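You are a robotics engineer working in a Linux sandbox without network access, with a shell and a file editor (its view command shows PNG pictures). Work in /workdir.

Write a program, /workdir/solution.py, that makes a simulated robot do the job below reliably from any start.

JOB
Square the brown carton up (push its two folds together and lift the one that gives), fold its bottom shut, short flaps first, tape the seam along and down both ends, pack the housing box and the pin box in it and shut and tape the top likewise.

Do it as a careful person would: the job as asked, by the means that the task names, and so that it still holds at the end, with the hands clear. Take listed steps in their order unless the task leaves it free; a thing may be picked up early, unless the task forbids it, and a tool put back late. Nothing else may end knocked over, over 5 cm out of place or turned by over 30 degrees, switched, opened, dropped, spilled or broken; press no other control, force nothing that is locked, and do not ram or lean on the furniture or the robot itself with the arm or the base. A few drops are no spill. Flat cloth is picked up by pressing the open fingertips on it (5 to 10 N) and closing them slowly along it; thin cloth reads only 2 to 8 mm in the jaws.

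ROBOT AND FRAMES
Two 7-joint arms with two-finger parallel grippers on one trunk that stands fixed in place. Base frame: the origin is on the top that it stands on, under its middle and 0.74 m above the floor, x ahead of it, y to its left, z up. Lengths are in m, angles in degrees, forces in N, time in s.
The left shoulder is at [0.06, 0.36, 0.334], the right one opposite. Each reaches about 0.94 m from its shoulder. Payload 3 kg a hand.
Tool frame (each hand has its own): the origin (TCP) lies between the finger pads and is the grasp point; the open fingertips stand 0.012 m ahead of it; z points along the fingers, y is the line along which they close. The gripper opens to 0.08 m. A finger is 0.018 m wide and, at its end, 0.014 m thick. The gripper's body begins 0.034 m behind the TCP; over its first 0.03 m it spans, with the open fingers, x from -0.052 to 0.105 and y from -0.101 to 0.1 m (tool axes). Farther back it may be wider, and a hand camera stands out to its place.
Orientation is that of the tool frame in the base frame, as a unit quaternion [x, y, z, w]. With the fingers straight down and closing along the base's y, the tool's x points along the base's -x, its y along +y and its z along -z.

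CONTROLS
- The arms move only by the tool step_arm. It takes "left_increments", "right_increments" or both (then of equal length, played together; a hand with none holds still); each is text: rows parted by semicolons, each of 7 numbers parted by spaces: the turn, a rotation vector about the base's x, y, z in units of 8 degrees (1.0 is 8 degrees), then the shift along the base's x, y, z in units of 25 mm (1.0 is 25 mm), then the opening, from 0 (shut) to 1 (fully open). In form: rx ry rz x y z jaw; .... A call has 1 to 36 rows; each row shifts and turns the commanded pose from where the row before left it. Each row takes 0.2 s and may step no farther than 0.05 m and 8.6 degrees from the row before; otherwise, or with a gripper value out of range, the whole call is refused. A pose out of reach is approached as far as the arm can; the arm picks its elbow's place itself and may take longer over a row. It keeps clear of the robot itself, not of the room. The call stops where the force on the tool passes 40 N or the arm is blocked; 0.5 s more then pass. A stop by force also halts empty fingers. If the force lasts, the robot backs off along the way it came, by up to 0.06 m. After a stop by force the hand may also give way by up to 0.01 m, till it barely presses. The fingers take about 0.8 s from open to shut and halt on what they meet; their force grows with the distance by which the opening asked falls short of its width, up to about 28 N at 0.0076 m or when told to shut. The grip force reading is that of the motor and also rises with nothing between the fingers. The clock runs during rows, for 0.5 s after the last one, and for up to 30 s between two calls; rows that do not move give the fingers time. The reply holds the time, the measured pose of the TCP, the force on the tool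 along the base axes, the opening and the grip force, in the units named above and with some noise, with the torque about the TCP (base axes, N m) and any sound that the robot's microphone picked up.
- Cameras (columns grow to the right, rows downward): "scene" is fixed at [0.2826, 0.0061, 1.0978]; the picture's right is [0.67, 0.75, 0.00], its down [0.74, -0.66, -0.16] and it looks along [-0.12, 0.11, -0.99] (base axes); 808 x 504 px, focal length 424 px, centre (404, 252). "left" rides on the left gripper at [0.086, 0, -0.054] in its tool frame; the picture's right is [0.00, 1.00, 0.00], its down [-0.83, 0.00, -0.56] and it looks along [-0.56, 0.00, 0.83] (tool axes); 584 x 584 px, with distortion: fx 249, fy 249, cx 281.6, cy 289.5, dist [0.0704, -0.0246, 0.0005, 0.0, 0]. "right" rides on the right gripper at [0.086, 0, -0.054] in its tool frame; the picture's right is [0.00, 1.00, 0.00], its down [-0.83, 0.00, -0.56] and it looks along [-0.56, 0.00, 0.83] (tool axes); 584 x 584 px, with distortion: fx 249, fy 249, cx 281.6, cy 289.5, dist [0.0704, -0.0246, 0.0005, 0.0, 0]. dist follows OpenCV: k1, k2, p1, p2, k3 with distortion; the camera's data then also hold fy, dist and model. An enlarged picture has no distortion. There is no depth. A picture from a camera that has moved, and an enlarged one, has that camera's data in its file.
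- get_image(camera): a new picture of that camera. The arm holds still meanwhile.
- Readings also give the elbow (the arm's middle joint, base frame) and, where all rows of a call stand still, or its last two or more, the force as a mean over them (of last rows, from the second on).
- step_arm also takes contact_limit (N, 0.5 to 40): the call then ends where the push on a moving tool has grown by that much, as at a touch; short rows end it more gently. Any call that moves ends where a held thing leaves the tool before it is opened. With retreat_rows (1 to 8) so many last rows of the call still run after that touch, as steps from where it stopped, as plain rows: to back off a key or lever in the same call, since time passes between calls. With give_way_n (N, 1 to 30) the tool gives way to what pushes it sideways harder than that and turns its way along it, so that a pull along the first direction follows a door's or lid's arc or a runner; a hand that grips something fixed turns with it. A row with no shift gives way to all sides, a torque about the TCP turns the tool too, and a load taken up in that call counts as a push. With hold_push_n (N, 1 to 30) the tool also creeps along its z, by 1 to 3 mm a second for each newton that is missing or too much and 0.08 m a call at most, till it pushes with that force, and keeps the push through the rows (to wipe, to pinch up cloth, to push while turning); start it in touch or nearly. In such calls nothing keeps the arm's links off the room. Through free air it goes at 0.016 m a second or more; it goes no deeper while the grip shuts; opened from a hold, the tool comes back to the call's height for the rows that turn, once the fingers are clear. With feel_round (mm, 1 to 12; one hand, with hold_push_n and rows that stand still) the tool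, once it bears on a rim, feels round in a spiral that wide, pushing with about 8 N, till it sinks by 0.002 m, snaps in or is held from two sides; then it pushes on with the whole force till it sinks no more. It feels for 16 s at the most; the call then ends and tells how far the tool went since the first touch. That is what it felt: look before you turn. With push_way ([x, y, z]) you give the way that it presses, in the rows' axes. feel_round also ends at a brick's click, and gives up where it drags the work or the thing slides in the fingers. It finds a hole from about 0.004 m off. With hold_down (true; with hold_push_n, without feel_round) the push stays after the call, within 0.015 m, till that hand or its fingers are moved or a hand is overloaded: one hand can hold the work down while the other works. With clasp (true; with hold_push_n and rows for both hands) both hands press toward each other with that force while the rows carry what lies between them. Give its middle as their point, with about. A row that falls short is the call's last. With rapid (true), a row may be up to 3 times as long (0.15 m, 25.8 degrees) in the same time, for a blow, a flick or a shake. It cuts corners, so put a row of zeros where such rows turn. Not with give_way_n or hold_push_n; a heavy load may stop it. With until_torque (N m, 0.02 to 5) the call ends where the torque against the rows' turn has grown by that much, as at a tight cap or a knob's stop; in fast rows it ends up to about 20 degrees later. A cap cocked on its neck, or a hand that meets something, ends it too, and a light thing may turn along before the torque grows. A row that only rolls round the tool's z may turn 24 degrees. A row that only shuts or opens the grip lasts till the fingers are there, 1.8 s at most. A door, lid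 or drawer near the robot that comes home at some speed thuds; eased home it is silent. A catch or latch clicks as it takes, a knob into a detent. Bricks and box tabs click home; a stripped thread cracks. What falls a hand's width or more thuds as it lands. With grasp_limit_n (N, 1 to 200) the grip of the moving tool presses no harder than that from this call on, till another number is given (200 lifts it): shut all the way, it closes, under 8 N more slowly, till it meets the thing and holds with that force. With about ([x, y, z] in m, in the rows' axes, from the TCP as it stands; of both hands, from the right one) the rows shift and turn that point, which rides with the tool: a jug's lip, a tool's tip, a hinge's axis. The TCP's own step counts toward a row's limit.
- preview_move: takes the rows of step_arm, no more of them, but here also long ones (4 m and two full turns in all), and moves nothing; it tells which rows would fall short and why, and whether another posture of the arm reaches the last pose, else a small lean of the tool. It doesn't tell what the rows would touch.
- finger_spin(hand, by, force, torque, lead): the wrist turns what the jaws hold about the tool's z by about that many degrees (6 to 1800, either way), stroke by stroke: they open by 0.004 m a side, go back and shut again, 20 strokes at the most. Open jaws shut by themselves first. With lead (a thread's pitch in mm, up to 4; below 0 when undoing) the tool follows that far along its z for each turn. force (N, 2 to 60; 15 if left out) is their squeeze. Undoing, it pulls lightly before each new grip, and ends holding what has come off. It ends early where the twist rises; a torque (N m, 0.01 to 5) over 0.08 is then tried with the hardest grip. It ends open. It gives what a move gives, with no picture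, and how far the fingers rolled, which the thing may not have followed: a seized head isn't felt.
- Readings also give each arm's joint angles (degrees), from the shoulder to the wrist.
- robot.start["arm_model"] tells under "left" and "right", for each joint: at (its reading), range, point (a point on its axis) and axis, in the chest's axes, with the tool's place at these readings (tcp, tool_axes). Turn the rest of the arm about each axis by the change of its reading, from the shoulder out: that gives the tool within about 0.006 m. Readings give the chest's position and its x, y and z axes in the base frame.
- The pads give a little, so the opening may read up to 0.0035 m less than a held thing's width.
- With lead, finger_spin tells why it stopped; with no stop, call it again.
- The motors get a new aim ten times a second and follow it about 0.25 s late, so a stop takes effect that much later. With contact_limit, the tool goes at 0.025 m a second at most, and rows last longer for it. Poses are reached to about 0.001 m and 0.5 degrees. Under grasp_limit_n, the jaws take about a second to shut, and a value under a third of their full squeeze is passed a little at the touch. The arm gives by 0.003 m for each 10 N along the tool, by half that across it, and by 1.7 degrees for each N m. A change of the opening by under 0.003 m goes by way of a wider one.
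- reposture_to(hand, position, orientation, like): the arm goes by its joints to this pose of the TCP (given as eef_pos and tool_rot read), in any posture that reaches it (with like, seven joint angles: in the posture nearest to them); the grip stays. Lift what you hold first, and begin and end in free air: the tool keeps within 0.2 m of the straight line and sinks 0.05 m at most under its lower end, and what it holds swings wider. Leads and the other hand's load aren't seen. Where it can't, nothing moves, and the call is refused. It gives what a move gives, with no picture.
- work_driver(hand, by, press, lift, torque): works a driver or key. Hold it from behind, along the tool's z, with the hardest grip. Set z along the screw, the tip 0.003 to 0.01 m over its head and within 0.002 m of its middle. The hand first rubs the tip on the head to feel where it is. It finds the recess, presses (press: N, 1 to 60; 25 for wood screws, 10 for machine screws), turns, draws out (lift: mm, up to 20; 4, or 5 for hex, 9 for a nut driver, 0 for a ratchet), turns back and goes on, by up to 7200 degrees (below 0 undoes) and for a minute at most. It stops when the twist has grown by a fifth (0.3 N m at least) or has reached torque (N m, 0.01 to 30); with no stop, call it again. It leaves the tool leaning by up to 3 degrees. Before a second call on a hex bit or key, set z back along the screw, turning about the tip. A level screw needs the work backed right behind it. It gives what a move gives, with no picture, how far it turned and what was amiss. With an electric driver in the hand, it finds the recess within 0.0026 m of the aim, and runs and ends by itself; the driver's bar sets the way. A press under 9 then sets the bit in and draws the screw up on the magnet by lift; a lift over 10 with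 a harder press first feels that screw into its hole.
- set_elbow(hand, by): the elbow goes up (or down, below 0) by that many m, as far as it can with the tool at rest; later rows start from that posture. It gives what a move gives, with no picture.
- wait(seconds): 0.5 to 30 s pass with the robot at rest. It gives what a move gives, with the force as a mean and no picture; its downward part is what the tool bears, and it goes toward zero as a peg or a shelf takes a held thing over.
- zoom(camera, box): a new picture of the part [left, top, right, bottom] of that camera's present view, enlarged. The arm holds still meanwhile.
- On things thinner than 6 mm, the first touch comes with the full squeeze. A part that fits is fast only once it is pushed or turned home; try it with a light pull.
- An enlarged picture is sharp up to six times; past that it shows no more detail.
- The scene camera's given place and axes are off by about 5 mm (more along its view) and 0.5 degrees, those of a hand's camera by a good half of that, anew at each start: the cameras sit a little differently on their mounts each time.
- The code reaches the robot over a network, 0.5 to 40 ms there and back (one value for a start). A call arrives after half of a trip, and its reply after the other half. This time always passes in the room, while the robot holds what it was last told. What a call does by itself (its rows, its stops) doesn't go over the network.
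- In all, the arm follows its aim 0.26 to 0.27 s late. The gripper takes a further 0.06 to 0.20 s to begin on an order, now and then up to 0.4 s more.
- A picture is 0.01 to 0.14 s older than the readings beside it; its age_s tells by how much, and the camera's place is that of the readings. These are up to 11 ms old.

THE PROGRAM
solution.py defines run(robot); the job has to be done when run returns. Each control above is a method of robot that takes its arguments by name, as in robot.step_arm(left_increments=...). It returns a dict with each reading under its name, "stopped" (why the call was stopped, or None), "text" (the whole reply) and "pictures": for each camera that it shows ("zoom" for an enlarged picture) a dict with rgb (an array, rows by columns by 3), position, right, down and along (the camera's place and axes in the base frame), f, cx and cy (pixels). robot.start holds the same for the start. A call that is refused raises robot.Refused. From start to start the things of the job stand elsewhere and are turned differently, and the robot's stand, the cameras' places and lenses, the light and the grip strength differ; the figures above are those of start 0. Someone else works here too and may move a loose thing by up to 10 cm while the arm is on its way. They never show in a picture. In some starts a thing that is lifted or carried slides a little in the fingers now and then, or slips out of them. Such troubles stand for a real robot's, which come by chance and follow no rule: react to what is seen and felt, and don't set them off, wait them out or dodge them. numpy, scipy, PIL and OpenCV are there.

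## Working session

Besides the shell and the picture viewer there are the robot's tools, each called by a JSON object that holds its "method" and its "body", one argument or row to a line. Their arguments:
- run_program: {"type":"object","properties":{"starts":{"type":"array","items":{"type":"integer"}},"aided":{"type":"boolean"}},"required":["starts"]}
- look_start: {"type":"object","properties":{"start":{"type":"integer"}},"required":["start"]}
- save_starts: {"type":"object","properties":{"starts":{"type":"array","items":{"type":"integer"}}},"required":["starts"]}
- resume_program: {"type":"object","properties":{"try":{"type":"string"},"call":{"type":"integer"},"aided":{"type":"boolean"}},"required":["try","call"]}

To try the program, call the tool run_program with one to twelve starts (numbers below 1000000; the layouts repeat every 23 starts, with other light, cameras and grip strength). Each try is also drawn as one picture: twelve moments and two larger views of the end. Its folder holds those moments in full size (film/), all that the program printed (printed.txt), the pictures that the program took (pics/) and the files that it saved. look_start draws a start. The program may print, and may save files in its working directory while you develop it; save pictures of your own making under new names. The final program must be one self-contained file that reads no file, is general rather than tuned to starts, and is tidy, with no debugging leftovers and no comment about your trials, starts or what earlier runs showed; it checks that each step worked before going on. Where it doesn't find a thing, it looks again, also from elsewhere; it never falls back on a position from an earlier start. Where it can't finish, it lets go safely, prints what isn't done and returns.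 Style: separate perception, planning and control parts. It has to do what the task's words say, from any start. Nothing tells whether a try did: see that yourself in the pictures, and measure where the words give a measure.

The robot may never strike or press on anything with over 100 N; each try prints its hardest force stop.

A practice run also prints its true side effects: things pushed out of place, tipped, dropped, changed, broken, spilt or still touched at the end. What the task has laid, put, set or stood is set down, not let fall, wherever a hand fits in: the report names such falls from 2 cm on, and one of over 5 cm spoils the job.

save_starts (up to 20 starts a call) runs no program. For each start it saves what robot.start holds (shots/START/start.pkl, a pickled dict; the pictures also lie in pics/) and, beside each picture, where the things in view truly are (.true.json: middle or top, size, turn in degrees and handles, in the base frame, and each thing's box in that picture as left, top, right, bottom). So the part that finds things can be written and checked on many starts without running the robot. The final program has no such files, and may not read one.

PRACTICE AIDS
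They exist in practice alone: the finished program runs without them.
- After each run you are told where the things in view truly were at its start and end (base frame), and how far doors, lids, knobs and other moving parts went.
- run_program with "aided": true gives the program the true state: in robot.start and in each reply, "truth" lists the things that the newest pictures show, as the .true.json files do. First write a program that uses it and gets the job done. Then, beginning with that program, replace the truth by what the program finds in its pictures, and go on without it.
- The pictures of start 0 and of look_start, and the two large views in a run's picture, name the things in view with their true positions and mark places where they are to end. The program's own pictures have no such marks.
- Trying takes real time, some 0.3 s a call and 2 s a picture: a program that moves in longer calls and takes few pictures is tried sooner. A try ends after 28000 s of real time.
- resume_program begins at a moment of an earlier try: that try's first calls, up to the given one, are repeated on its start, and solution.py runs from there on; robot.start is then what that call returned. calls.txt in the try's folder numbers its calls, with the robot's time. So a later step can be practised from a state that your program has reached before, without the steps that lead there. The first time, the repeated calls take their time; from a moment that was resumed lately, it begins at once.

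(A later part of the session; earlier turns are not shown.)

```bash
cd /workdir; cat src/c_see.py src/g_bench.py
```

```text
# ======================================================================================
# Perception
# ======================================================================================

# Colour: hue range (degrees, in the plane of log red/green and log blue/green), least tint,
# and whether its patches are convex.
COLOURS = {"brown": (-72, -35, 0.26, False), "red": (-25, 15, 0.33, False), "gun": (-68, 15, 0.22, False),
           "green": (170, 225, 0.2, True), "blue": (90, 135, 0.24, True)}


def tint_of(rgb):
    """Each pixel's colour as a complex number, with the picture's grey at zero."""
    light = np.log(cv2.GaussianBlur(rgb.astype(np.float32), (0, 0), 0.8) + 6)
    tint = light[..., 0] - light[..., 1] + 1j * (light[..., 2] - light[..., 1])
    pale = tint[(rgb[..., 1] > 50) & (rgb.max(-1) < 245) & (np.abs(tint + 0.07j) < 0.22)]
    if len(pale) < 500:
        return tint
    grey = np.median(pale.real) + 1j * np.percentile(pale.imag, 75)
    return tint - pale[np.argsort(np.abs(pale - grey))[:len(pale) // 3]].mean()


class View:
    """A picture, its camera, and the spheres of the robot that may hide things in it."""

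    def __init__(self, picture, blockers, mount=np.eye(4)):
        self.rgb = np.asarray(picture["rgb"])
        self.tint = tint_of(self.rgb)
        self.frame = pose(picture["position"], np.column_stack([picture[k] for k in ("right", "down", "along")])) @ mount
        self.focal = vec(picture["f"], picture.get("fy", picture["f"]))
        self.centre = vec(picture["cx"], picture["cy"])
        self.lens = picture.get("dist", (0, 0, 0, 0, 0))
        self.blockers = blockers
        self._masks, self._distances = {}, {}

    def _plane(self, points):
        local = (points - self.frame[:3, 3]) @ self.frame[:3, :3]
        return local[..., :2] / np.maximum(local[..., 2:], 1e-3)

    def pixels(self, points):
        plane = self._plane(points)
        r2 = np.minimum((plane ** 2).sum(-1, keepdims=True), 3.0)
        k1, k2, p1, p2, k3 = self.lens
        skew = vec(p2, p1)
        plane = plane * (1 + r2 * (k1 + r2 * (k2 + r2 * k3)) + 2 * (plane @ skew)[..., None]) + r2 * skew
        return self.centre + self.focal * plane

    def read(self, image, points):
        """An image's values where the points appear."""
        columns, rows = np.moveaxis(self.pixels(points), -1, 0)
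        return map_coordinates(image, [rows, columns], order=1, mode="nearest")

    def framed(self, points):
        pixels = self.pixels(points)
        return np.all((pixels > 4) & (pixels < vec(*self.rgb.shape[1::-1]) - 5), -1)

    def shows(self, points):
        """Which of the points lie in the picture with no part of the robot before them."""
        rays, centres = points - self.frame[:3, 3], self.blockers[:, :3] - self.frame[:3, 3]
        nearest = np.clip(rays @ centres.T / (rays ** 2).sum(1)[:, None], 0, 1)
        misses = np.linalg.norm(rays[:, None] * nearest[..., None] - centres, axis=-1) > self.blockers[:, 3]
        return self.framed(points) & misses.all(1)

    def mask(self, colour):
        if colour not in self._masks:
            low, high, least, convex = COLOURS[colour]
            hue = (np.degrees(np.angle(self.tint)) - low) % 360
            raw = ((hue < high - low) & (np.abs(self.tint) > least)).astype(np.uint8)
            raw = cv2.morphologyEx(raw, cv2.MORPH_CLOSE, np.ones((5, 5), np.uint8))
            filled = np.zeros_like(raw)
            for contour in cv2.findContours(raw, cv2.RETR_EXTERNAL, cv2.CHAIN_APPROX_SIMPLE)[0]:
                if cv2.contourArea(contour) > 20:
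                    cv2.fillPoly(filled, [cv2.convexHull(contour) if convex else contour], 1)
            self._masks[colour] = filled
        return self._masks[colour]

    def edge_distance(self, colour, points):
        """How many pixels the points lie outside the colour's patches (negative inside)."""
        if colour not in self._distances:
            mask = self.mask(colour)
            inside, outside = (cv2.distanceTransform(m, cv2.DIST_L2, cv2.DIST_MASK_PRECISE) for m in (mask, 1 - mask))
            signed = np.clip(np.where(mask > 0, 0.5 - inside, outside - 0.5), -500, 500)
            self._distances[colour] = cv2.GaussianBlur(signed, (0, 0), 1.0)
        return self.read(self._distances[colour], points)

    def outline(self, solids):
        """Points on the solids' common outline, as weights of their corners."""
        flat = [(self._plane(solid) * self.focal).astype(np.float32) for solid in solids]
        rings = [cv2.convexHull(points, returnPoints=False)[:, 0] for points in flat]
        firsts = np.cumsum([0] + [len(solid) for solid in solids])
        weights = []
        for solid, points, ring, first in zip(solids, flat, rings, firsts):
            others = [p[r] for p, r in zip(flat, rings) if p is not points]
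            for a, b in zip(ring, np.roll(ring, -1)):
                edge = points[b] - points[a]
                outward = vec(edge[1], -edge[0]) / (np.linalg.norm(edge) + 1e-9)
                count = int(min(np.linalg.norm(edge) / 5, 50) + 0.5)
                for part in (np.arange(count) + 0.5) / max(count, 1):
                    probe = self._plane(solid[a] * (1 - part) + solid[b] * part) * self.focal + 2.5 * outward
                    if all(cv2.pointPolygonTest(other, tuple(probe), False) < 0 for other in others):
                        weights.append(np.zeros(firsts[-1]))
                        weights[-1][[first + a, first + b]] = 1 - part, part
        return np.reshape(weights, (-1, firsts[-1]))

    def patches(self, colour, height, least_area):
        """The colour's patches, taken to lie at a height: corners (x, y) of each, largest first."""
        cell = 0.004
        grid = np.stack([*np.mgrid[-0.3:0.8:cell, -0.95:0.95:cell]], -1)
        points = np.dstack([grid, np.full(grid.shape[:2], height)])
        top_view = (self.read(self.mask(colour), points) * self.framed(points)).astype(np.uint8)
        contours = cv2.findContours(top_view, cv2.RETR_EXTERNAL, cv2.CHAIN_APPROX_SIMPLE)[0]
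        large = [c for c in contours if cv2.contourArea(c) * cell ** 2 > least_area]
        return [grid[c[:, 0, 1], c[:, 0, 0]].astype(np.float32) for c in sorted(large, key=cv2.contourArea)[::-1]]


@dataclass
class Match:
    values: np.ndarray
    agreement: float                     # share of the visible outline that lies on the colour's edge
    visible: float                       # share of the outline that is in view
    size: np.ndarray = None              # of a box, as it lies

    def good(self, agreement=0.7, visible=0.6):
        return self.agreement >= agreement and self.visible >= visible


def fit(views, colour, shape_of, guess, spread, reach=20):
    """Lays a shape's outline on the edge of a colour, by robust Gauss-Newton steps.

    shape_of(values, view) gives the solids, and `spread` tells how far each value may be
    from its guess. Edges farther than about `reach` pixels don't draw the outline.
    """
    guess, spread = np.array(guess, float), np.array(spread, float)
    values = guess.copy()
    for scale in np.r_[np.geomspace(reach, 1.2, 12), 1.2, 1.2]:
        chosen, total = [], 0
        for view in views:
            solids = shape_of(values, view)
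            weights = view.outline(solids)
            chosen.append(weights[view.shows(weights @ np.vstack(solids))])
            total += len(weights)

        def misses(trial):
            return np.concatenate([view.edge_distance(colour, weights @ np.vstack(shape_of(trial, view)))
                                   for view, weights in zip(views, chosen)])

        now = misses(values)
        if len(now) < 12:
            return Match(values, 0.0, 0.0)
        slopes = np.column_stack([(misses(values + 0.01 * step) - now) / 0.01 for step in np.diag(spread)])
        now = now - np.clip(np.median(now), 0, 2)        # blur makes a colour's patch a little small
        trust = 1 / (scale * 1.5 * (1 + (now / scale / 1.5) ** 2)) ** 2
        values = values - spread * np.linalg.solve(slopes.T @ (slopes * trust[:, None]) + np.eye(len(guess)),
                                                   slopes.T @ (trust * now) + (values - guess) / spread)
    return Match(values, np.mean(np.abs(now) < 2.5), len(now) / total)


def rectangle_of(patch):
    """Middle (x, y) of a patch and the direction of its long side."""
    (x, y), (a, b), angle = cv2.minAreaRect(patch)
    return vec(x, y, angle if a > b else angle + 90)


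def placed(frame, solids):
    return [carry_points(frame, solid) for solid in solids]


def fit_on_table(view, colour, solids, guesses, height=0.0):
    """The best match (x, y, yaw) of a rigid shape, tried from each guess."""
    def shape_of(values, _):
        return placed(moved(flat_pose(*values), Z * height), solids)
    matches = [fit([view], colour, shape_of, guess, (0.04, 0.04, 20)) for guess in guesses]
    return max(matches, key=lambda m: m.agreement * min(m.visible, 0.5), default=Match(np.zeros(3), 0.0, 0.0))


def find_box(view, colour, size, floor=0.0):
    patches = view.patches(colour, floor + size[2], 0.3 * size[0] * size[1])[:3]
    return replace(fit_on_table(view, colour, box_shape(size), [rectangle_of(patch) for patch in patches], floor), size=size)


def find_gun(view):
    """Takes each red patch for the roll's hub and swings the handle round it."""
    along_handle = np.linspace(HANDLE.mean(0) - X * 0.06, HANDLE.mean(0) + X * 0.06, 12)
    guesses = []
    for patch in view.patches("red", 2 * GUN_HALF_THICKNESS, 0.0015)[:4]:
        hub = rectangle_of(patch)[:2]
        trials = [vec(*(hub - (turn(Z, yaw) @ ROLL)[:2]), yaw) for yaw in range(0, 360, 4)]
        hits = [view.read(view.mask("red"), carry_points(flat_pose(*t), along_handle) + Z * 0.04).mean() for t in trials]
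        if max(hits) > 0.3:
            guesses.append(trials[np.argmax(hits)])
    return fit_on_table(view, "gun", gun_shape(), guesses, GUN_HALF_THICKNESS)


def find_flat_carton(view):
    """The flat carton's middle, and the yaw at which its length runs along y."""
    guesses = []
    for patch in view.patches("brown", 2 * BOARD, 0.04)[:2]:
        x, y, yaw = rectangle_of(patch)
        guesses += [(x, y + shift, wrap(yaw, 90)) for shift in (0, -0.05, 0.05)]
    return fit_on_table(view, "brown", placed(pose(-Y * WIDTH / 2), tube_shape(2, LEFT)), guesses)


def giving_side(view, frame):
    """The side of the fold that gives: the slits in the flat carton's upper layer lie off it."""
    def darkest(side):
        band = np.array([[(x, -side * (LENGTH - WIDTH) / 2 + dy, 3 * BOARD) for dy in np.arange(-0.014, 0.015, 0.001)]
                         for x in np.r_[0.065:0.125:0.01, -0.125:-0.065:0.01]])
        band = carry_points(frame, band)
        shades = view.read(view.rgb[..., 0], band[view.shows(band[:, 14])]).astype(float)
        return np.median(shades.min(1) / (np.median(shades, 1) + 1)) if len(shades) else 1.0
    return min((LEFT, RIGHT), key=darkest)


def find_leaflet(views):
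    """Sweeps a leaning sheet through the views till its small brown drawings coincide.

    Returns the sheet's frame and the span along it in which it may stand, or None.
    """
    def drawings(view):
        _, labels, stats, _ = cv2.connectedComponentsWithStats(view.mask("brown"))
        return (stats[:, cv2.CC_STAT_AREA] < 3000)[labels].astype(np.uint8)

    def shared(frame):
        points = carry_points(frame, sheet)
        return sheet[np.all([view.read(mask, points) * view.framed(points) for view, mask in zip(views, masks)], 0), 1]

    masks = [drawings(view) for view in views]
    sheet = np.array([(0, y, z) for y in np.arange(-0.5, 0.5, 0.008) for z in np.arange(0.03, 0.26, 0.012)])
    frames = [flat_pose(x, 0, yaw) @ pose(rotation=turn(Y, LEAFLET_LEAN))
              for x in np.arange(0.3, 0.6, 0.006) for yaw in range(-24, 25, 2)]
    frame = max(frames, key=lambda f: len(shared(f)))
    found = shared(frame)
    if len(found) < 60:
        return None
    first, last = np.percentile(found, (3, 97))
    return frame, last + 0.02 - LEAFLET_WIDTH, first - 0.02 + LEAFLET_WIDTH


def brown_shifts(view, place):
    """Shifts that lead from a place to itself and to the middle of each large brown patch at its height."""
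    return [np.zeros(2)] + [rectangle_of(patch)[:2] - place[:2] for patch in view.patches("brown", place[2], 0.02)[:2]]


def first_good(matches):
    """The first of the matches that leaves no doubt, or else the best one."""
    seen = []
    for match in matches:
        if match.good(0.85):
            return match
        seen.append(match)
    return max(seen, key=lambda match: match.agreement * min(match.visible, 0.6))


def fit_tube(view, frame, side, opening):
    """The carton on its long wall, near a frame: values x, y, yaw and how far it is open."""
    def shape_of(values, _):
        return placed(flat_pose(*values[:3]), tube_shape(values[3], side))
    middle = carry_points(frame, tube_shape(opening, side)[0].mean(0))
    return first_good(fit([view], "brown", shape_of, (*frame[:2, 3] + shift, yaw_of(frame), guess), (0.04, 0.04, 15, 10), 40)
                      for shift in brown_shifts(view, middle) for guess in dict.fromkeys((opening, 2, 20, 50, 90)))


def fit_carton(view, guess, doubts=()):
    """The standing carton near a guess, and how well it matches. `doubts` are flaps that may be bent otherwise."""
    def carton_of(values):
        return Carton(*values[:3], guess.middle, values[3], dict(zip(guess.bends, values[4:])))

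    def match_with(shift, bends):
        return fit([view], "brown", lambda values, _: carton_of(values).shape(),
                   [*vec(guess.x, guess.y) + shift, guess.yaw, guess.shear, *bends.values()],
                   [0.04, 0.04, 15, 3 if max(bends.values()) > 80 else 10, *(6 if 10 < b < 80 else 1 for b in bends.values())], 40)

    states = [guess.bends] + [{**guess.bends, flap: bend} for flap in doubts
                              for bend in ((0, 22, SPRUNG) if flap in LONG_FLAPS else (0, SPRUNG)) if abs(bend - guess.bends[flap]) > 12]
    match = first_good(max((match_with(shift, bends) for bends in states), key=lambda m: m.agreement)
                       for shift in brown_shifts(view, vec(guess.x, guess.y, guess.top)))
    return carton_of(match.values), match


def tape_share(view, carton, places, across):
    """The share of places on the carton whose colour differs from the bare board on both sides."""
    points = carry_points(carton.frame, [[vec(*place) + X * x for x in (-across, 0, across)] for place in places])
    points = points[view.shows(points.reshape(-1, 3)).reshape(-1, 3).all(1)]
    if len(points) < len(places) / 2:
        return 0.0
    tint = view.read(cv2.blur(view.tint.real, (5, 5)), points) + 1j * view.read(cv2.blur(view.tint.imag, (5, 5)), points)
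    return np.mean(np.abs(tint[:, ::2] - tint[:, 1:2]).min(1) > 0.065)


def seam_taped(view, carton):
    return tape_share(view, carton, [(0, y, carton.top) for y in np.linspace(-0.105, 0.105, 15)], 0.05) > 0.9


def end_taped(view, carton, end):
    places = [(0, end * (LENGTH / 2 + BOARD), carton.top - depth) for depth in np.linspace(0.018, 0.045, 10)]
    return tape_share(view, carton, places, 0.05) > 0.75
# ======================================================================================
# The job: keeping track of the things
# ======================================================================================

GUN_EXTENT = cuboid((-0.154, -0.063, 0), (0.154, 0.063, 2 * GUN_HALF_THICKNESS))
FLAT_EXTENT = cuboid((-OPEN_END, -(LENGTH + WIDTH) / 2, 0), (OPEN_END, (LENGTH + WIDTH) / 2, 3 * BOARD))


class Bench:
    """Knows where the things are, and looks for them."""

    def __init__(self, rig):
        self.rig, self.room = rig, rig.room
        self.frames = {}                 # of the boxes, the gun and the flat carton
        self.sizes = dict(BOX_SIZE)      # as each box lies
        self.side = None                 # of the fold that gives; the tape gun lies there too
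        self.tube, self.opening = None, 0.0
        self.carton = None

    def put(self, name, frame):
        extent = {GUN: GUN_EXTENT, CARTON: FLAT_EXTENT}[name] if name not in self.sizes else box_shape(self.sizes[name])[0]
        self.frames[name] = frame
        self.room.blocks[name] = [Block.around(frame, extent)]

    def put_tube(self, frame, opening):
        self.tube, self.opening = frame, opening
        self.room.blocks[CARTON] = [Block.around(frame, tube_shape(opening, self.side)[0])]

    def put_carton(self, carton):
        self.carton = carton
        self.room.blocks[CARTON] = [Block.around(*board) for board in carton.boards()]

    def view_from(self, arm, tools):
        self.rig.begin(arm, [[tool] for tool in tools])
        return self.rig.view(arm)

    def view_over(self, arm, place, height):
        sides = [turn(Z, yaw) @ X for yaw in range(0, 360, 45)]
        return self.view_from(arm, [hand_down(vec(*place[:2], height) + 0.02 * side, side) for side in sides])

    def overviews(self, arm):
        """A view ahead, and one over the arm's own side of the table."""
        return [self.view_from(arm, [hand_down((0.32, arm * 0.13, 0.52), -X)]),
                self.view_from(arm, [hand_down((0.27, arm * 0.36, 0.48), X)])]

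    # ---- what lies on the table

    def pick_out(self, name, views, floor=0.0):
        """Notes where a thing is if one of the views shows it well, and tells whether one does."""
        def best(find, *details):
            return max((find(view, *details) for view in views), key=lambda m: m.agreement * m.visible)

        if name in self.sizes:
            lies = [self.sizes[name]] + [BOX_SIZE[name][order] for order in ([0, 1, 2], [0, 2, 1], [1, 2, 0])]
            match = first_good(best(find_box, BOX_COLOUR[name], size, floor) for size in lies)
        else:
            match = best(find_gun if name == GUN else find_flat_carton)
        if not match.good(0.6):
            return False
        if name in self.sizes:
            self.sizes[name] = match.size
        self.put(name, raised(flat_pose(*match.values), floor))
        return True

    def search(self, name):
        """Looks for a thing from place after place."""
        self.rig.rest(LEFT, RIGHT)
        if self.pick_out(name, [self.rig.view()]):
            return
        for arm in ARM_NAME:
            for place in ((0.2, 0), (0.25, arm * 0.3), (0.2, arm * 0.6), (0, arm * 0.6), (0.45, arm * 0.3)):
                if self.pick_out(name, [self.view_over(arm, place, 0.47)]):
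                    return
            self.rig.rest(arm)
        raise Trouble(f"the {name} is nowhere to be seen")

    def survey(self):
        views = [view for arm in ARM_NAME for view in self.overviews(arm)]
        if leaflet := find_leaflet(views[::2]):
            frame, first, last = leaflet
            self.room.blocks["leaflet"] = [Block.around(frame, cuboid((-0.008, first, 0), (0.05, last, LEAFLET_HEIGHT)))]
        for name in (*BOX_SIZE, GUN, CARTON):
            if not self.pick_out(name, views):
                self.search(name)
        self.side = LEFT if sum(giving_side(view, self.frames[CARTON]) for view in views) > 0 else RIGHT

    def look_at(self, arm, name):
        if not self.pick_out(name, [self.view_over(arm, self.frames[name][:2, 3] + (0.03, 0), 0.36)]):
            self.search(name)
        return self.frames[name]

    def approach(self, arm, name, ways_for, touch):
        """Brings a hand over a thing, looks at it from there, and returns the way for where it is.

        There is no way (None) if it is not where it was thought to be.
        """
        self.rig.begin(arm, ways_for(self.frames[name]), touch)
        if not self.pick_out(name, [self.rig.view(arm)], self.frames[name][2, 3]):
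            self.search(name)
            return None
        here = self.rig.tool(arm)
        near = [way for way in ways_for(self.frames[name]) if steps_between(here, way[0], 0.025, 12) == 1]
        found = ranked(self.room, arm, [option for way in near for option in
                                        options(self.room, arm, [here, *way], touch, self.room.joints[arm][None])])
        return found[0].way[1:] if found else None

    # ---- the carton

    def find_tube(self):
        """Looks at the carton on its long wall, and tells how far it is open."""
        arm, middle = -self.side, carry_points(self.tube, tube_shape(self.opening, self.side)[0].mean(0))
        for height in (0.39, 0.5):
            tools = [hand_down((x, middle[1] + y, height), X) for x in (0.33, 0.37) for y in (0, arm * 0.04)]
            match = fit_tube(self.view_from(arm, tools), self.tube, self.side, self.opening)
            if match.good():
                self.put_tube(flat_pose(*match.values[:3]), match.values[3])
                return self.opening
        raise Trouble("the carton is not to be seen")

    def find_carton(self, doubts=(), arm=None):
        """Looks at the standing carton from above, and returns the view."""
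        arm = arm or -self.side
        self.rig.rest(-arm)
        for above in (0.17, 0.28):
            view = self.view_over(arm, (self.carton.x, self.carton.y), self.carton.middle + OPEN_END + above)
            carton, match = fit_carton(view, self.carton, doubts)
            if match.good():
                self.put_carton(carton)
                return view
        raise Trouble("the carton is not to be seen")

    def packed(self, name, floor):
        """Whether a box lies in the carton's middle, clear of where the short flaps swing."""
        view, carton = self.find_carton(), self.carton
        match = find_box(view, BOX_COLOUR[name], self.sizes[name], floor)
        frame = raised(flat_pose(*match.values), floor)
        corners = carry_points(np.linalg.inv(carton.frame) @ frame, box_shape(self.sizes[name])[0])
        reach = np.abs(corners).max(0)
        if match.good(0.5, 0.4) and reach[0] < WIDTH / 2 + 0.015 and reach[1] < LENGTH / 2:
            self.put(name, frame)
            return reach[1] < LENGTH / 2 - FLAP + 0.008
        return False

    def taped(self):
        """Whether tape lies along the whole seam and down both ends."""
        if not seam_taped(self.find_carton(), self.carton):
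            return False
        for end in (self.side, -self.side):
            self.rig.rest(end)
            place = vec(0, end * 0.15, self.carton.top + 0.08)
            tools = [self.carton.frame @ hand_down(place, turn(Z, yaw) @ Y * end) for yaw in (0, 25, -25)]
            if not end_taped(self.view_from(-end, tools), self.carton, end):
                return False
        return True
```

```bash
cd /workdir; cat src/d_plan.py src/e_ways.py
```

```text
# ======================================================================================
# Planning: room to move
# ======================================================================================

ARM_GAP = 0.022                          # the robot keeps its arms this far apart
FOOT_GAP = 0.016                         # and this far from their feet, though not what they hold
SHOULDER_GAP, BULGE_GAP = 0.012, 0.028   # and a wrist, and the forearm's bulge, this far from the shoulder
FINE = (0.008, 2.5)                      # shift and turn between the poses at which a way is tried


@dataclass
class Block:
    """A box that the arms keep clear of."""
    frame: np.ndarray
    half: np.ndarray

    @classmethod
    def around(cls, frame, points):
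        low, high = np.min(points, 0), np.max(points, 0)
        return cls(frame @ pose((low + high) / 2), (high - low) / 2)

    def gaps(self, centres, radii):
        beyond = np.abs((centres - self.frame[:3, 3]) @ self.frame[:3, :3]) - self.half
        return np.linalg.norm(np.maximum(beyond, 0), axis=-1) + np.minimum(beyond.max(-1), 0) - radii


def sphere_gap(centres, radii, others, other_radii):
    squares = ((centres ** 2).sum(-1)[..., None] + (others ** 2).sum(-1)[..., None, :]
               - 2 * centres @ others.swapaxes(-1, -2))
    return (np.sqrt(np.maximum(squares, 0)) - radii[:, None] - other_radii).min((-1, -2))


@dataclass
class Room:
    """Where the arms are, what they hold and what stands about."""
    joints: dict
    loads: dict = field(default_factory=lambda: {LEFT: NO_LOAD, RIGHT: NO_LOAD})
    blocks: dict = field(default_factory=dict)

    def with_arm(self, arm, joints):
        """The same room with an arm in another posture, or in several at once."""
        return replace(self, joints={**self.joints, arm: joints})

    def blockers(self, camera):
        """Spheres (x, y, z, radius) of all that may stand in a camera's view."""
        spheres = [BASE_SPHERES + (0, 0, 0, FOOT_GAP), POST_SPHERES[POST_SPHERES[:, 2] < 0.9]]
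        for arm, joints in self.joints.items():
            own = np.column_stack(arm_spheres(arm, joints, self.loads[arm]))
            spheres.append(np.delete(own, [HAND + 5, HAND + 6], 0) if camera == arm else own)
        return np.vstack(spheres) + (0, 0, 0, 0.006)

    def clearance(self, arm, joints, touch=()):
        """The least gap in each posture. The hand and its load may touch what `touch` names."""
        centres, radii = arm_spheres(arm, joints, self.loads[arm])

        def part(first, last=None):
            return centres[..., first:last, :], radii[first:last]

        def limbs(name):
            return part(0, HAND if name in touch else None)

        low, low_radii = limbs("table")
        index = np.arange(len(radii))
        foot_margin = FOOT_GAP * (index < LOAD)
        shoulder_margin = np.where(index <= WRIST, BULGE_GAP, SHOULDER_GAP) * (index < LOAD)
        other, other_radii = arm_spheres(-arm, np.atleast_2d(self.joints[-arm]), self.loads[-arm])
        gaps = [(low[..., 2] - low_radii).min(-1),
                sphere_gap(*part(2), POST_SPHERES[:, :3], POST_SPHERES[:, 3]),
                sphere_gap(centres[..., 5:, :], (radii + foot_margin)[5:], BASE_SPHERES[:, :3], BASE_SPHERES[:, 3]),
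                sphere_gap(centres[..., 10:, :], (radii + shoulder_margin)[10:], *part(0, 5)),
                sphere_gap(*part(HAND), *part(FORE, WRIST)),
                sphere_gap(*part(0), other.reshape(-1, 3), np.tile(other_radii, len(other))) - ARM_GAP]
        gaps += [block.gaps(*limbs(name)).min(-1) for name, blocks in self.blocks.items() for block in blocks]
        return np.min(gaps, 0)


@dataclass
class Option:
    """One way, followed from one posture. A score of 1 is roomy, below 0 it cannot be done."""
    score: float
    way: list
    path: np.ndarray


def options(room, arm, way, touch=(), starts=None, spacing=12):
    """Rates a way for every posture that it can begin in."""
    if starts is None:
        starts = postures(arm, way[0], spacing)
        starts = starts[room.clearance(arm, starts, touch) > -0.005] if len(starts) else starts
    if not len(starts):
        return []
    paths, errors = follow(arm, starts, subdivide(way, *FINE))
    samples = paths[:, ::-3]
    dexterity = np.linalg.svd(Chain(samples).jacobian(), compute_uv=False)[..., -1].min(1)
    scores = np.min([joint_margin(paths).min(1) / 16, room.clearance(arm, samples, touch).min(1) / 0.03,
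                     (dexterity - 0.005) / 0.025, 1.5 - errors / 0.004], 0)
    return sorted((Option(score, way, path) for score, path in zip(scores, paths)), key=lambda o: -o.score)


def best_score(room, arm, ways, touch):
    return max((option.score for way in ways for option in options(room, arm, way, touch)), default=-1)


def ranked(room, arm, found):
    """Workable options, the roomy ones that begin near the present posture first."""
    def merit(option):
        return min(option.score, 0.9) - 0.0008 * np.abs(option.path[0] - room.joints[arm]).sum()
    return sorted((option for option in found if option.score > 0), key=merit, reverse=True)


def paired(room, ways, touch):
    """The best option of each arm's ways, which both go together till the shorter one ends, or None."""
    legs = min(len(choice[0]) for choice in ways.values())
    common = {arm: len(subdivide(choice[0][:legs], *FINE)) for arm, choice in ways.items()}

    def score(pair):
        left, right = (pair[arm].path[common[arm] - 1::-10] for arm in (LEFT, RIGHT))
        gaps = room.with_arm(RIGHT, right).clearance(LEFT, left, touch)
        return min(0.9, gaps.min() / 0.03, *(option.score for option in pair.values()))

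    found = [ranked(room, arm, [option for way in choice for option in
                                options(room.with_arm(-arm, REST), arm, way, touch, spacing=8)])[:8]
             for arm, choice in ways.items()]
    best = max((dict(zip(ways, pair)) for pair in itertools.product(*found)), key=score, default=None)
    return best if best and score(best) > 0 else None


def route(room, arm, goal, seed=0):
    """Postures that lead to the goal in straight joint moves, with all the room there is, or None."""
    for margin in (0.03, 0.018, 0.01, 0.005):
        if path := _grow_trees(room, arm, goal, margin, np.random.default_rng(seed)):
            return path
    return None


def _grow_trees(room, arm, goal, margin, random):
    """Grows a random tree from each end till they see each other, and cuts the path's corners."""
    ends = np.array([room.joints[arm], goal])
    end_gaps = room.clearance(arm, ends) - 0.003

    def free_part(a, b):
        """The postures on the line from a to b, as far as they are clear, and whether that is all."""
        line = np.linspace(a, b, int(np.abs(a - b).max() / 2.5) + 2)
        away = np.maximum(np.abs(line[:, None] - ends).max(-1) - 4, 0)
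        clear = room.clearance(arm, line) >= np.minimum(margin, (end_gaps + 0.0008 * away).min(1))
        return (line, True) if clear.all() else (line[:max(clear.argmin() - 1, 0)], False)

    def extend(tree, lure):
        branch = tree[np.linalg.norm(np.array([branch[-1] for branch in tree]) - lure, axis=1).argmin()]
        line, whole = free_part(branch[-1], lure)
        if len(line) < 2:
            return None, False
        tree.append(branch + [line[-1]])
        return tree[-1], whole

    if free_part(*ends)[1]:
        return [goal]
    trees = [[[ends[0]]], [[ends[1]]]]
    for i in range(1200):
        own, other = trees[i % 2], trees[1 - i % 2]
        lure = own[random.integers(len(own))][-1] + random.normal(0, random.uniform(5, 35), 7)
        branch, _ = extend(own, np.clip(lure, JOINT_LOW + 5, JOINT_HIGH - 5))
        reply, met = extend(other, branch[-1]) if branch else (None, False)
        if met:
            path = (branch + reply[-2::-1])[::-1 if i % 2 else 1]
            for _ in range(80):
                first, last = np.sort(random.integers(0, len(path), 2))
                if last > first + 1 and free_part(path[first], path[last])[1]:
                    path = path[:first + 1] + path[last:]
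            return path[1:]
    return None
# ======================================================================================
# Planning: the ways of the tool
# ======================================================================================

OFF_CENTRE = 0.026                       # the hand with its camera is centred this far from the tool
HOVER = 0.016                            # from this height on, a held thing is lowered by feel
CREASE_JAWS = 0.07
TAIL = 0.057                             # the tape runs this far down the ends


def hand_down(place, camera_side):
    return pose(place, axes(-Z, camera_side))


def raised(tool, height):
    return moved(tool, Z * height)


def box_ways(frame, size, goal, height, narrow=False):
    """Ways to take a box by its long sides and set it on a goal: look, grip, lift, bring, lower, leave.

    Where it is `narrow`, it is the hand with its camera that is centred on the goal. Deep down
    there, the box is set on one edge, so that the wrist stays over the flaps.
    """
    ways, grip = [], hand_down((0.04 - size[0] / 2, 0, size[2] - 0.006), X)
    tilts = (8, -8) if narrow and goal[2, 3] < 0.02 else (0,)
    for flip, goal_flip, tilt in itertools.product((0, 180), (0, 180), tilts):
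        pick, tilted = frame @ flat_pose(0, 0, flip) @ grip, pose(Z * size[1] / 2 * sin(abs(tilt)), turn(X, tilt))
        put = goal @ tilted @ flat_pose(0, 0, goal_flip) @ (hand_down((-OFF_CENTRE, 0, grip[2, 3]), X) if narrow else grip)
        over = raised(put, height - goal[2, 3])
        ways.append([raised(pick, 0.14), pick, raised(pick, height), over, put, raised(over, 0.03)])
    return ways


def drag_way(press, frames, lift=0.07):
    """The tool comes down on a thing at `press` (in the thing's frame) and takes it through the frames."""
    tools = [frame @ press for frame in frames]
    return [raised(tools[0], lift), *tools, raised(tools[-1], lift)]


def align_ways(arm, side, frames):
    """One of two shut hands on the flat carton. They take it through the frames and don't turn themselves."""
    spots = [carry_points(frame, vec(0.04, arm * 0.15 - side * 0.03, 0))[:2] for frame in frames]
    return [drag_way(press_pose(0, 0, 3 * BOARD, yaw), [pose((*spot, 0)) for spot in spots]) for yaw in (90, 270)]


def slid(opening):
    """The tube is slid toward the middle of the table while its far fold rises."""
    return Y * 0.06 * np.clip((opening - 30) / 50, 0, 1)


def stop_pose(opening, squeeze):
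    """The hand that backs the near fold, in the frame of a tube whose far fold is on the left.

    It draws back as the wall beside it rises, till its body bears on that wall.
    """
    height = 0.014 + 0.03 * np.clip((opening - 55) / 30, 0, 1)
    back = FINGER_HALF_WIDTH
    if opening > 30:
        back = max(back, 0.052 + (BOARD - (height + 0.03) * cos(opening)) / sin(opening))
    return hand_down(vec(0.02, -LENGTH / 2 - back + squeeze, height) + slid(opening), -Y)


def lift_pose(opening, squeeze):
    """The shut hand that lifts the far fold, in the same frame. It swings round as the fold rises."""
    lean, swing = 33, 80 * np.clip((opening - 15) / 65, 0, 1)
    to_wrist = X * cos(swing) - Y * sin(swing)
    rotation = axes(-to_wrist * sin(lean) - Z * cos(lean), -to_wrist)
    y, z = tube_section(opening)[2] + (BOARD * sin(opening) - squeeze - 0.002 * cos(opening), 0.002)
    beside = 0.012 * cos(swing) + FINGER_HALF_WIDTH / cos(lean) * sin(swing)
    place = vec(0.046 - 0.014 * cos(swing) + 0.016 * sin(swing), y + beside, max(z, 0.0136))
    return pose(place - rotation[:, 2] * 0.004 + slid(opening), rotation)


def clasp_pose(arm, centre, roll, lean, lean_to=0, gap=0.0):
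    """Shut fingertips on an end wall, opposite `centre` (a pose).

    The wrist leans off the wall's normal, forward (`lean_to` 0) or upward (90). At roll 0
    the camera is on top, and a positive roll brings the carton's front end up.
    """
    toward = vec(cos(lean_to), 0, sin(lean_to))
    rotation = turn(np.cross(toward, Y), lean) @ axes(Y, Z) @ turn(Z, -roll)
    normal = rotation[1]
    corner = (FINGER_HALF_WIDTH * abs(normal[0]) + FINGER_THICKNESS * abs(normal[1])) / normal[2]
    place = -Y * (LENGTH / 2 + BOARD + gap) - rotation[:, 2] * (FINGER_TIP + corner)
    return centre @ mirrored(pose(place, rotation), -arm)


def on_flap(radius, bend):
    """A point of a flap's outer face, in its hinge's frame."""
    return turn(X, -bend) @ vec(0, -BOARD, radius)


def edge_ways(carton, flap, bends):
    """The shut fingertips ride on the flap's free edge and lead it round its hinge.

    The hand fits between the upright long flaps only lengthwise and beside their middle.
    """
    hinge = carton.frame @ carton.hinge(flap)
    if flap in SHORT_FLAPS:
        hands = [hand_down(-camera * OFF_CENTRE - Y * 0.005, camera) for camera in (X, -X)]
    else:
        hands = [hand_down(X * along - Y * 0.003, -Y) for along in (0, 0.04, -0.04)]
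    lag = Y * 0.004 / 90 * (flap in LONG_FLAPS)
    return [[hinge @ moved(hand, on_flap(FLAP, bend) + Z * FINGER_TIP - lag * bend) for bend in bends] for hand in hands]


def crease_ways(carton, flap):
    """One open finger takes a sprung short flap down inside, while the other passes outside."""
    hinge = carton.frame @ carton.hinge(flap)
    points = [on_flap(0.062, bend) - Y * (CREASE_JAWS / 2 + FINGER_THICKNESS) for bend in range(40, 91, 10)]
    points += [on_flap(0.048, bend) - Y * CREASE_JAWS / 2 for bend in (102, 114, 126, 138)]
    return [[hinge @ hand_down(point - camera * OFF_CENTRE + Z * FINGER_TIP, camera) for point in points]
            for camera in (X, -X)]


def press_pose(x, y, top, yaw, lean=0, lean_to=Y):
    """Fingertips on a thing's top, the camera `yaw` from +y, the wrist leaning toward `lean_to`."""
    rotation = turn(np.cross(Z, lean_to), lean) @ turn(Z, yaw) @ axes(-Z, Y)
    corner = np.abs(rotation[2, :2]) @ (FINGER_HALF_WIDTH, FINGER_THICKNESS)
    return pose(vec(x, y, top + corner) - rotation[:, 2] * FINGER_TIP, rotation)


def hold_ways(carton):
    """Open fingers come down astride the seam, one on each long flap."""
    presses = [carton.frame @ press_pose(0, y, carton.top, skew + camera, lean, turn(Z, skew) @ Y)
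               for y in (-0.085, -0.05) for skew, lean in ((0, 0), (0, 30), (25, 15), (25, 30)) for camera in (0, 180)]
    return [[raised(press, 0.075), press] for press in presses]


def backstop_ways(carton):
    """Shut fingers come down on the taped end of the carton, beside the seam."""
    presses = [carton.frame @ press_pose(x, y, carton.top, yaw, lean, lean_to)
               for x, y in ((-0.05, 0.04), (-0.05, 0.085), (0.05, 0.085)) for yaw in (0, 90, 180, 270)
               for lean, lean_to in ((0, Y), (25, Y), (25, -X), (25, X))]
    return [[raised(press, 0.03), press] for press in presses]


def gun_grip(lean=9):
    """The tool in the gun's frame: on the handle next to the roll, leaning toward its butt."""
    return pose((-0.045, -0.015, 0.001), axes(vec(sin(lean), 0, -cos(lean)), -X))


def gun_way(frame):
    """Down to the lying gun's handle."""
    pick = raised(frame, GUN_HALF_THICKNESS) @ gun_grip()
    return [raised(pick, 0.045), pick]


def gun_pose(y, z, slope):
    """The upright gun in the carton's frame: its roller at (y, z), its handle `slope` up from +y."""
    rotation = axes(X, -Y * cos(slope) - Z * sin(slope))
    return pose(vec(0, y, z) - rotation @ ROLLER, rotation)


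def tape_legs(carton, grip):
    """The tool's way for each leg of a run of tape, from the +y end to the -y end."""
    def leg(*stations):
        stations = np.array(stations, float) + (0, carton.top, 0)
        fine = [stations[0]]
        for start, end in zip(stations, stations[1:]):
            fine += list(np.linspace(start, end, int(abs(end[2] - start[2]) / 3) + 2)[1:])
        return [carton.frame @ gun_pose(*station) @ grip for station in fine]

    edge, r = LENGTH / 2 + BOARD, ROLLER_RADIUS
    wall = edge + r
    return {"near": leg((wall + 0.02, -TAIL, 47), (wall + 0.008, -TAIL, 47)),
            "up": leg((wall, -TAIL, 47), (wall, -0.02, 47), (wall, 0, 54)),
            "over": leg(*((edge + r * cos(a), r * sin(a), 54 + a / 11) for a in (0, 30, 60, 90))),
            "lock": leg((edge, r, 62), (edge - 0.03, r, 66)),
            "along": leg((edge - 0.03, r, 66), (0.02 - edge, r, 136)),
            "end": leg((0.02 - edge, r, 136), (-edge, r, 138)),
            "round": leg(*((-edge - r * sin(a), r * cos(a), 138 + a / 45) for a in (0, 30, 60, 90))),
            "down": leg((-wall, 0, 140), (-wall, -TAIL, 140)),
            "cut": leg((-wall, -TAIL, 140), (-wall, -TAIL, 133), (-wall - 0.004, -TAIL, 125)),
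            "away": leg((-wall - 0.004, -TAIL, 125), (-wall - 0.025, -TAIL + 0.01, 125))}


def gun_load(grip):
    return np.c_[carry_points(np.linalg.inv(grip), GUN_SPHERES[:, :3]), GUN_SPHERES[:, 3]]


@dataclass
class TapePlan:
    legs: dict
    gun: Option
    holder: Option
    backstop: Option

    @property
    def score(self):
        scores = [min(option.score, 1) for option in (self.gun, self.holder, self.backstop)]
        return min(scores) + 0.05 * np.mean(scores)


def plan_taping(room, arm, carton, grip):
    """Postures for the gun's arm, and for the other one as it holds the carton at each end, or None."""
    legs = tape_legs(carton, grip)
    room = Room({**room.joints, -arm: REST}, {arm: gun_load(grip), -arm: NO_LOAD},
                {**room.blocks, CARTON: [Block.around(*board) for board in carton.shut.boards()]})
    way = sum(legs.values(), [])
    counts = np.cumsum([len(subdivide(leg, *FINE)) - 1 for leg in legs.values()])
    locked, at_end = (counts[list(legs).index(name)] for name in ("lock", "along"))

    guns = [gun for gun in options(room, arm, way, (CARTON,), spacing=4) if gun.score > 0]
    if not guns:
        return None
    holders, backstops = ([option for way in ways for option in options(room, -arm, way, (CARTON,)) if option.score > 0]
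                          for ways in (hold_ways(carton), backstop_ways(carton)))

    def beside(helpers, gun_path):
        ends = np.array([helper.path[-1] for helper in helpers])
        gaps = room.with_arm(arm, gun_path[::-6]).clearance(-arm, ends, (CARTON,))
        return max((replace(helper, score=min(helper.score, gap / 0.03)) for helper, gap in zip(helpers, gaps)),
                   key=lambda helper: helper.score)

    plans = [TapePlan(legs, gun, beside(holders, gun.path[:locked + 3]), beside(backstops[::2], gun.path[at_end:]))
             for gun in guns[:8] if holders and backstops]
    return max(plans, key=lambda plan: plan.score, default=None)
```

```bash
cd /workdir; cat src/f_control.py
```

```text
# ======================================================================================
# Control
# ======================================================================================

class Rig:
    """The robot's controls in terms of poses. It keeps the arms of its room up to date."""

    def __init__(self, robot):
        self.robot, self.readings, self.sounds = robot, {}, ""
        self.room = Room({})
        self._note(robot.start)
        self.jaws = dict.fromkeys(ARM_NAME, JAW_SPAN)

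    def _note(self, reply):
        self.readings.update(reply)
        self.room.joints.update({arm: np.array(self._read(arm, "joint angles")) for arm in ARM_NAME})
        self.sounds += " ".join(line for line in reply.get("text", "").splitlines() if line.startswith("heard"))
        return reply

    def _read(self, arm, name):
        return self.readings[f"{ARM_NAME[arm]}_{name}"]

    def _judge(self, reply, exact=True):
        """Whether a call has ended at a touch that was asked for. Other stops are troubles."""
        stop = self._note(reply)["stopped"]
        if stop and "held thing left" in stop:
            raise Slipped("a thing slipped out of the fingers")
        if stop and "as much as was asked" not in stop:
            raise Blocked(stop)
        if exact and "out of reach" in reply["text"]:
            raise Blocked("an arm fell short of its aim")
        return bool(stop)

    def tool(self, arm):
        return pose(self._read(arm, "eef_pos"), Rotation.from_quat(self._read(arm, "tool_rot")).as_matrix())

    def force(self, arm):
        return np.array(self._read(arm, "contact_force"))

    def opening(self, arm):
        return self._read(arm, "opening")

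    def listen(self):
        """The sounds since the last time of listening."""
        sounds, self.sounds = self.sounds, ""
        return sounds

    def view(self, arm=None):
        """A new view from a hand's camera, or from the scene camera."""
        camera = ARM_NAME.get(arm, "scene")
        return View(self._note(self.robot.get_image(camera=camera))["pictures"][camera], self.room.blockers(arm))

    def play(self, ways, stride=0.02, swing=5, rest=1, exact=True, **manner):
        """Shifts and turns each hand as its way does, from wherever it is aimed now."""
        rows = {arm: [] for arm in ways}
        for leg in range(max(map(len, ways.values())) - 1):
            ends = {arm: [way[min(leg + i, len(way) - 1)] for i in (0, 1)] for arm, way in ways.items()}
            count = max(steps_between(*pair, stride, swing) for pair in ends.values())
            for arm, pair in ends.items():
                shift, spin = difference(*pair)
                rows[arm] += [np.r_[spin / 8, shift / 0.025] / count] * count
        for arm in ways:
            rows[arm] = [" ".join(f"{value:.5f}" for value in (*row, self.jaws[arm] / JAW_SPAN))
                         for row in rows[arm] + [np.zeros(6)] * rest]
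        for first in range(0, max(map(len, rows.values())), 36):
            increments = {f"{ARM_NAME[arm]}_increments": "; ".join(rows[arm][first:first + 36]) for arm in ways}
            try:
                if self._judge(self.robot.step_arm(**increments, **manner), exact):
                    return True
            except self.robot.Refused as refusal:
                raise Blocked(f"a move was refused: {refusal}") from refusal
        return False

    def go(self, ways, **manner):
        """Leads each hand from where it is through the poses of its way."""
        return self.play({arm: [self.tool(arm), *way] for arm, way in ways.items()}, **manner)

    def shift(self, arm, by, **manner):
        return self.go({arm: [moved(self.tool(arm), by)]}, **manner)

    def feel(self, arm, by, force=2.5, stride=0.002):
        """Creeps along a shift till the tool touches something; tells whether it has."""
        return self.shift(arm, by, stride=stride, contact_limit=force)

    def bear(self, arm, direction, force, way=None, rest=8, **manner):
        """Pushes in a direction with a steady force, at rest or along a way."""
        self.play({arm: way or [self.tool(arm)]}, rest=rest, hold_push_n=force,
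                  push_way=[float(value) for value in direction], **manner)

    def set_jaws(self, jaws, rest=4):
        self.jaws.update(jaws)
        self.go({arm: [] for arm in jaws}, rest=rest)

    def travel(self, arm, goal):
        """Takes an arm to a posture, round whatever is in the way."""
        for attempt in range(6):
            for corner in route(self.room, arm, goal, seed=attempt) or ():
                if not self._swing(arm, corner, 20 if attempt else 55):
                    break
            there = steps_between(self.tool(arm), tool_pose(arm, goal), 0.02, 5) == 1
            if np.abs(self.room.joints[arm] - goal).max() < (25 if there else 12):
                return
        raise Blocked(f"the {ARM_NAME[arm]} arm found no way")

    def _swing(self, arm, goal, most):
        """A straight joint move in pieces. Where a piece is refused, the tool alone is led a little on."""
        start = self.room.joints[arm]
        for joints in np.linspace(start, goal, int(np.ceil((np.abs(goal - start).max() - 0.3) / most)) + 1)[1:]:
            tool = tool_pose(arm, joints)
            try:
                self._judge(self.robot.reposture_to(
                    hand=ARM_NAME[arm], position=tool[:3, 3].tolist(), like=joints.tolist(),
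                    orientation=Rotation.from_matrix(tool[:3, :3]).as_quat().tolist()))
            except self.robot.Refused:
                line = np.linspace(self.room.joints[arm], joints, 6)[1:]
                self.go({arm: [tool_pose(arm, q) for q in line if np.abs(q - self.room.joints[arm]).max() <= 20]}, exact=False)
                return False
        return True

    def begin(self, arm, ways, touch=()):
        """Takes an arm to the beginning of the best of the ways, and returns that way."""
        found = [option for way in ways for option in options(self.room, arm, way, touch)]
        for option in ranked(self.room, arm, found)[:4]:
            if route(self.room, arm, option.path[0]):
                self.travel(arm, option.path[0])
                return option.way
        raise Blocked(f"the {ARM_NAME[arm]} arm cannot get at it")

    def begin_both(self, ways, touch):
        """Likewise for both arms, each with its own list of ways."""
        pair = paired(self.room, ways, touch)
        if not pair:
            raise Blocked("the arms cannot both get at it")
        self.rest(list(pair)[1])
        for arm, option in pair.items():
            self.travel(arm, option.path[0])
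        return {arm: option.way for arm, option in pair.items()}

    def rest(self, *arms):
        for arm in arms:
            self.travel(arm, REST)
```

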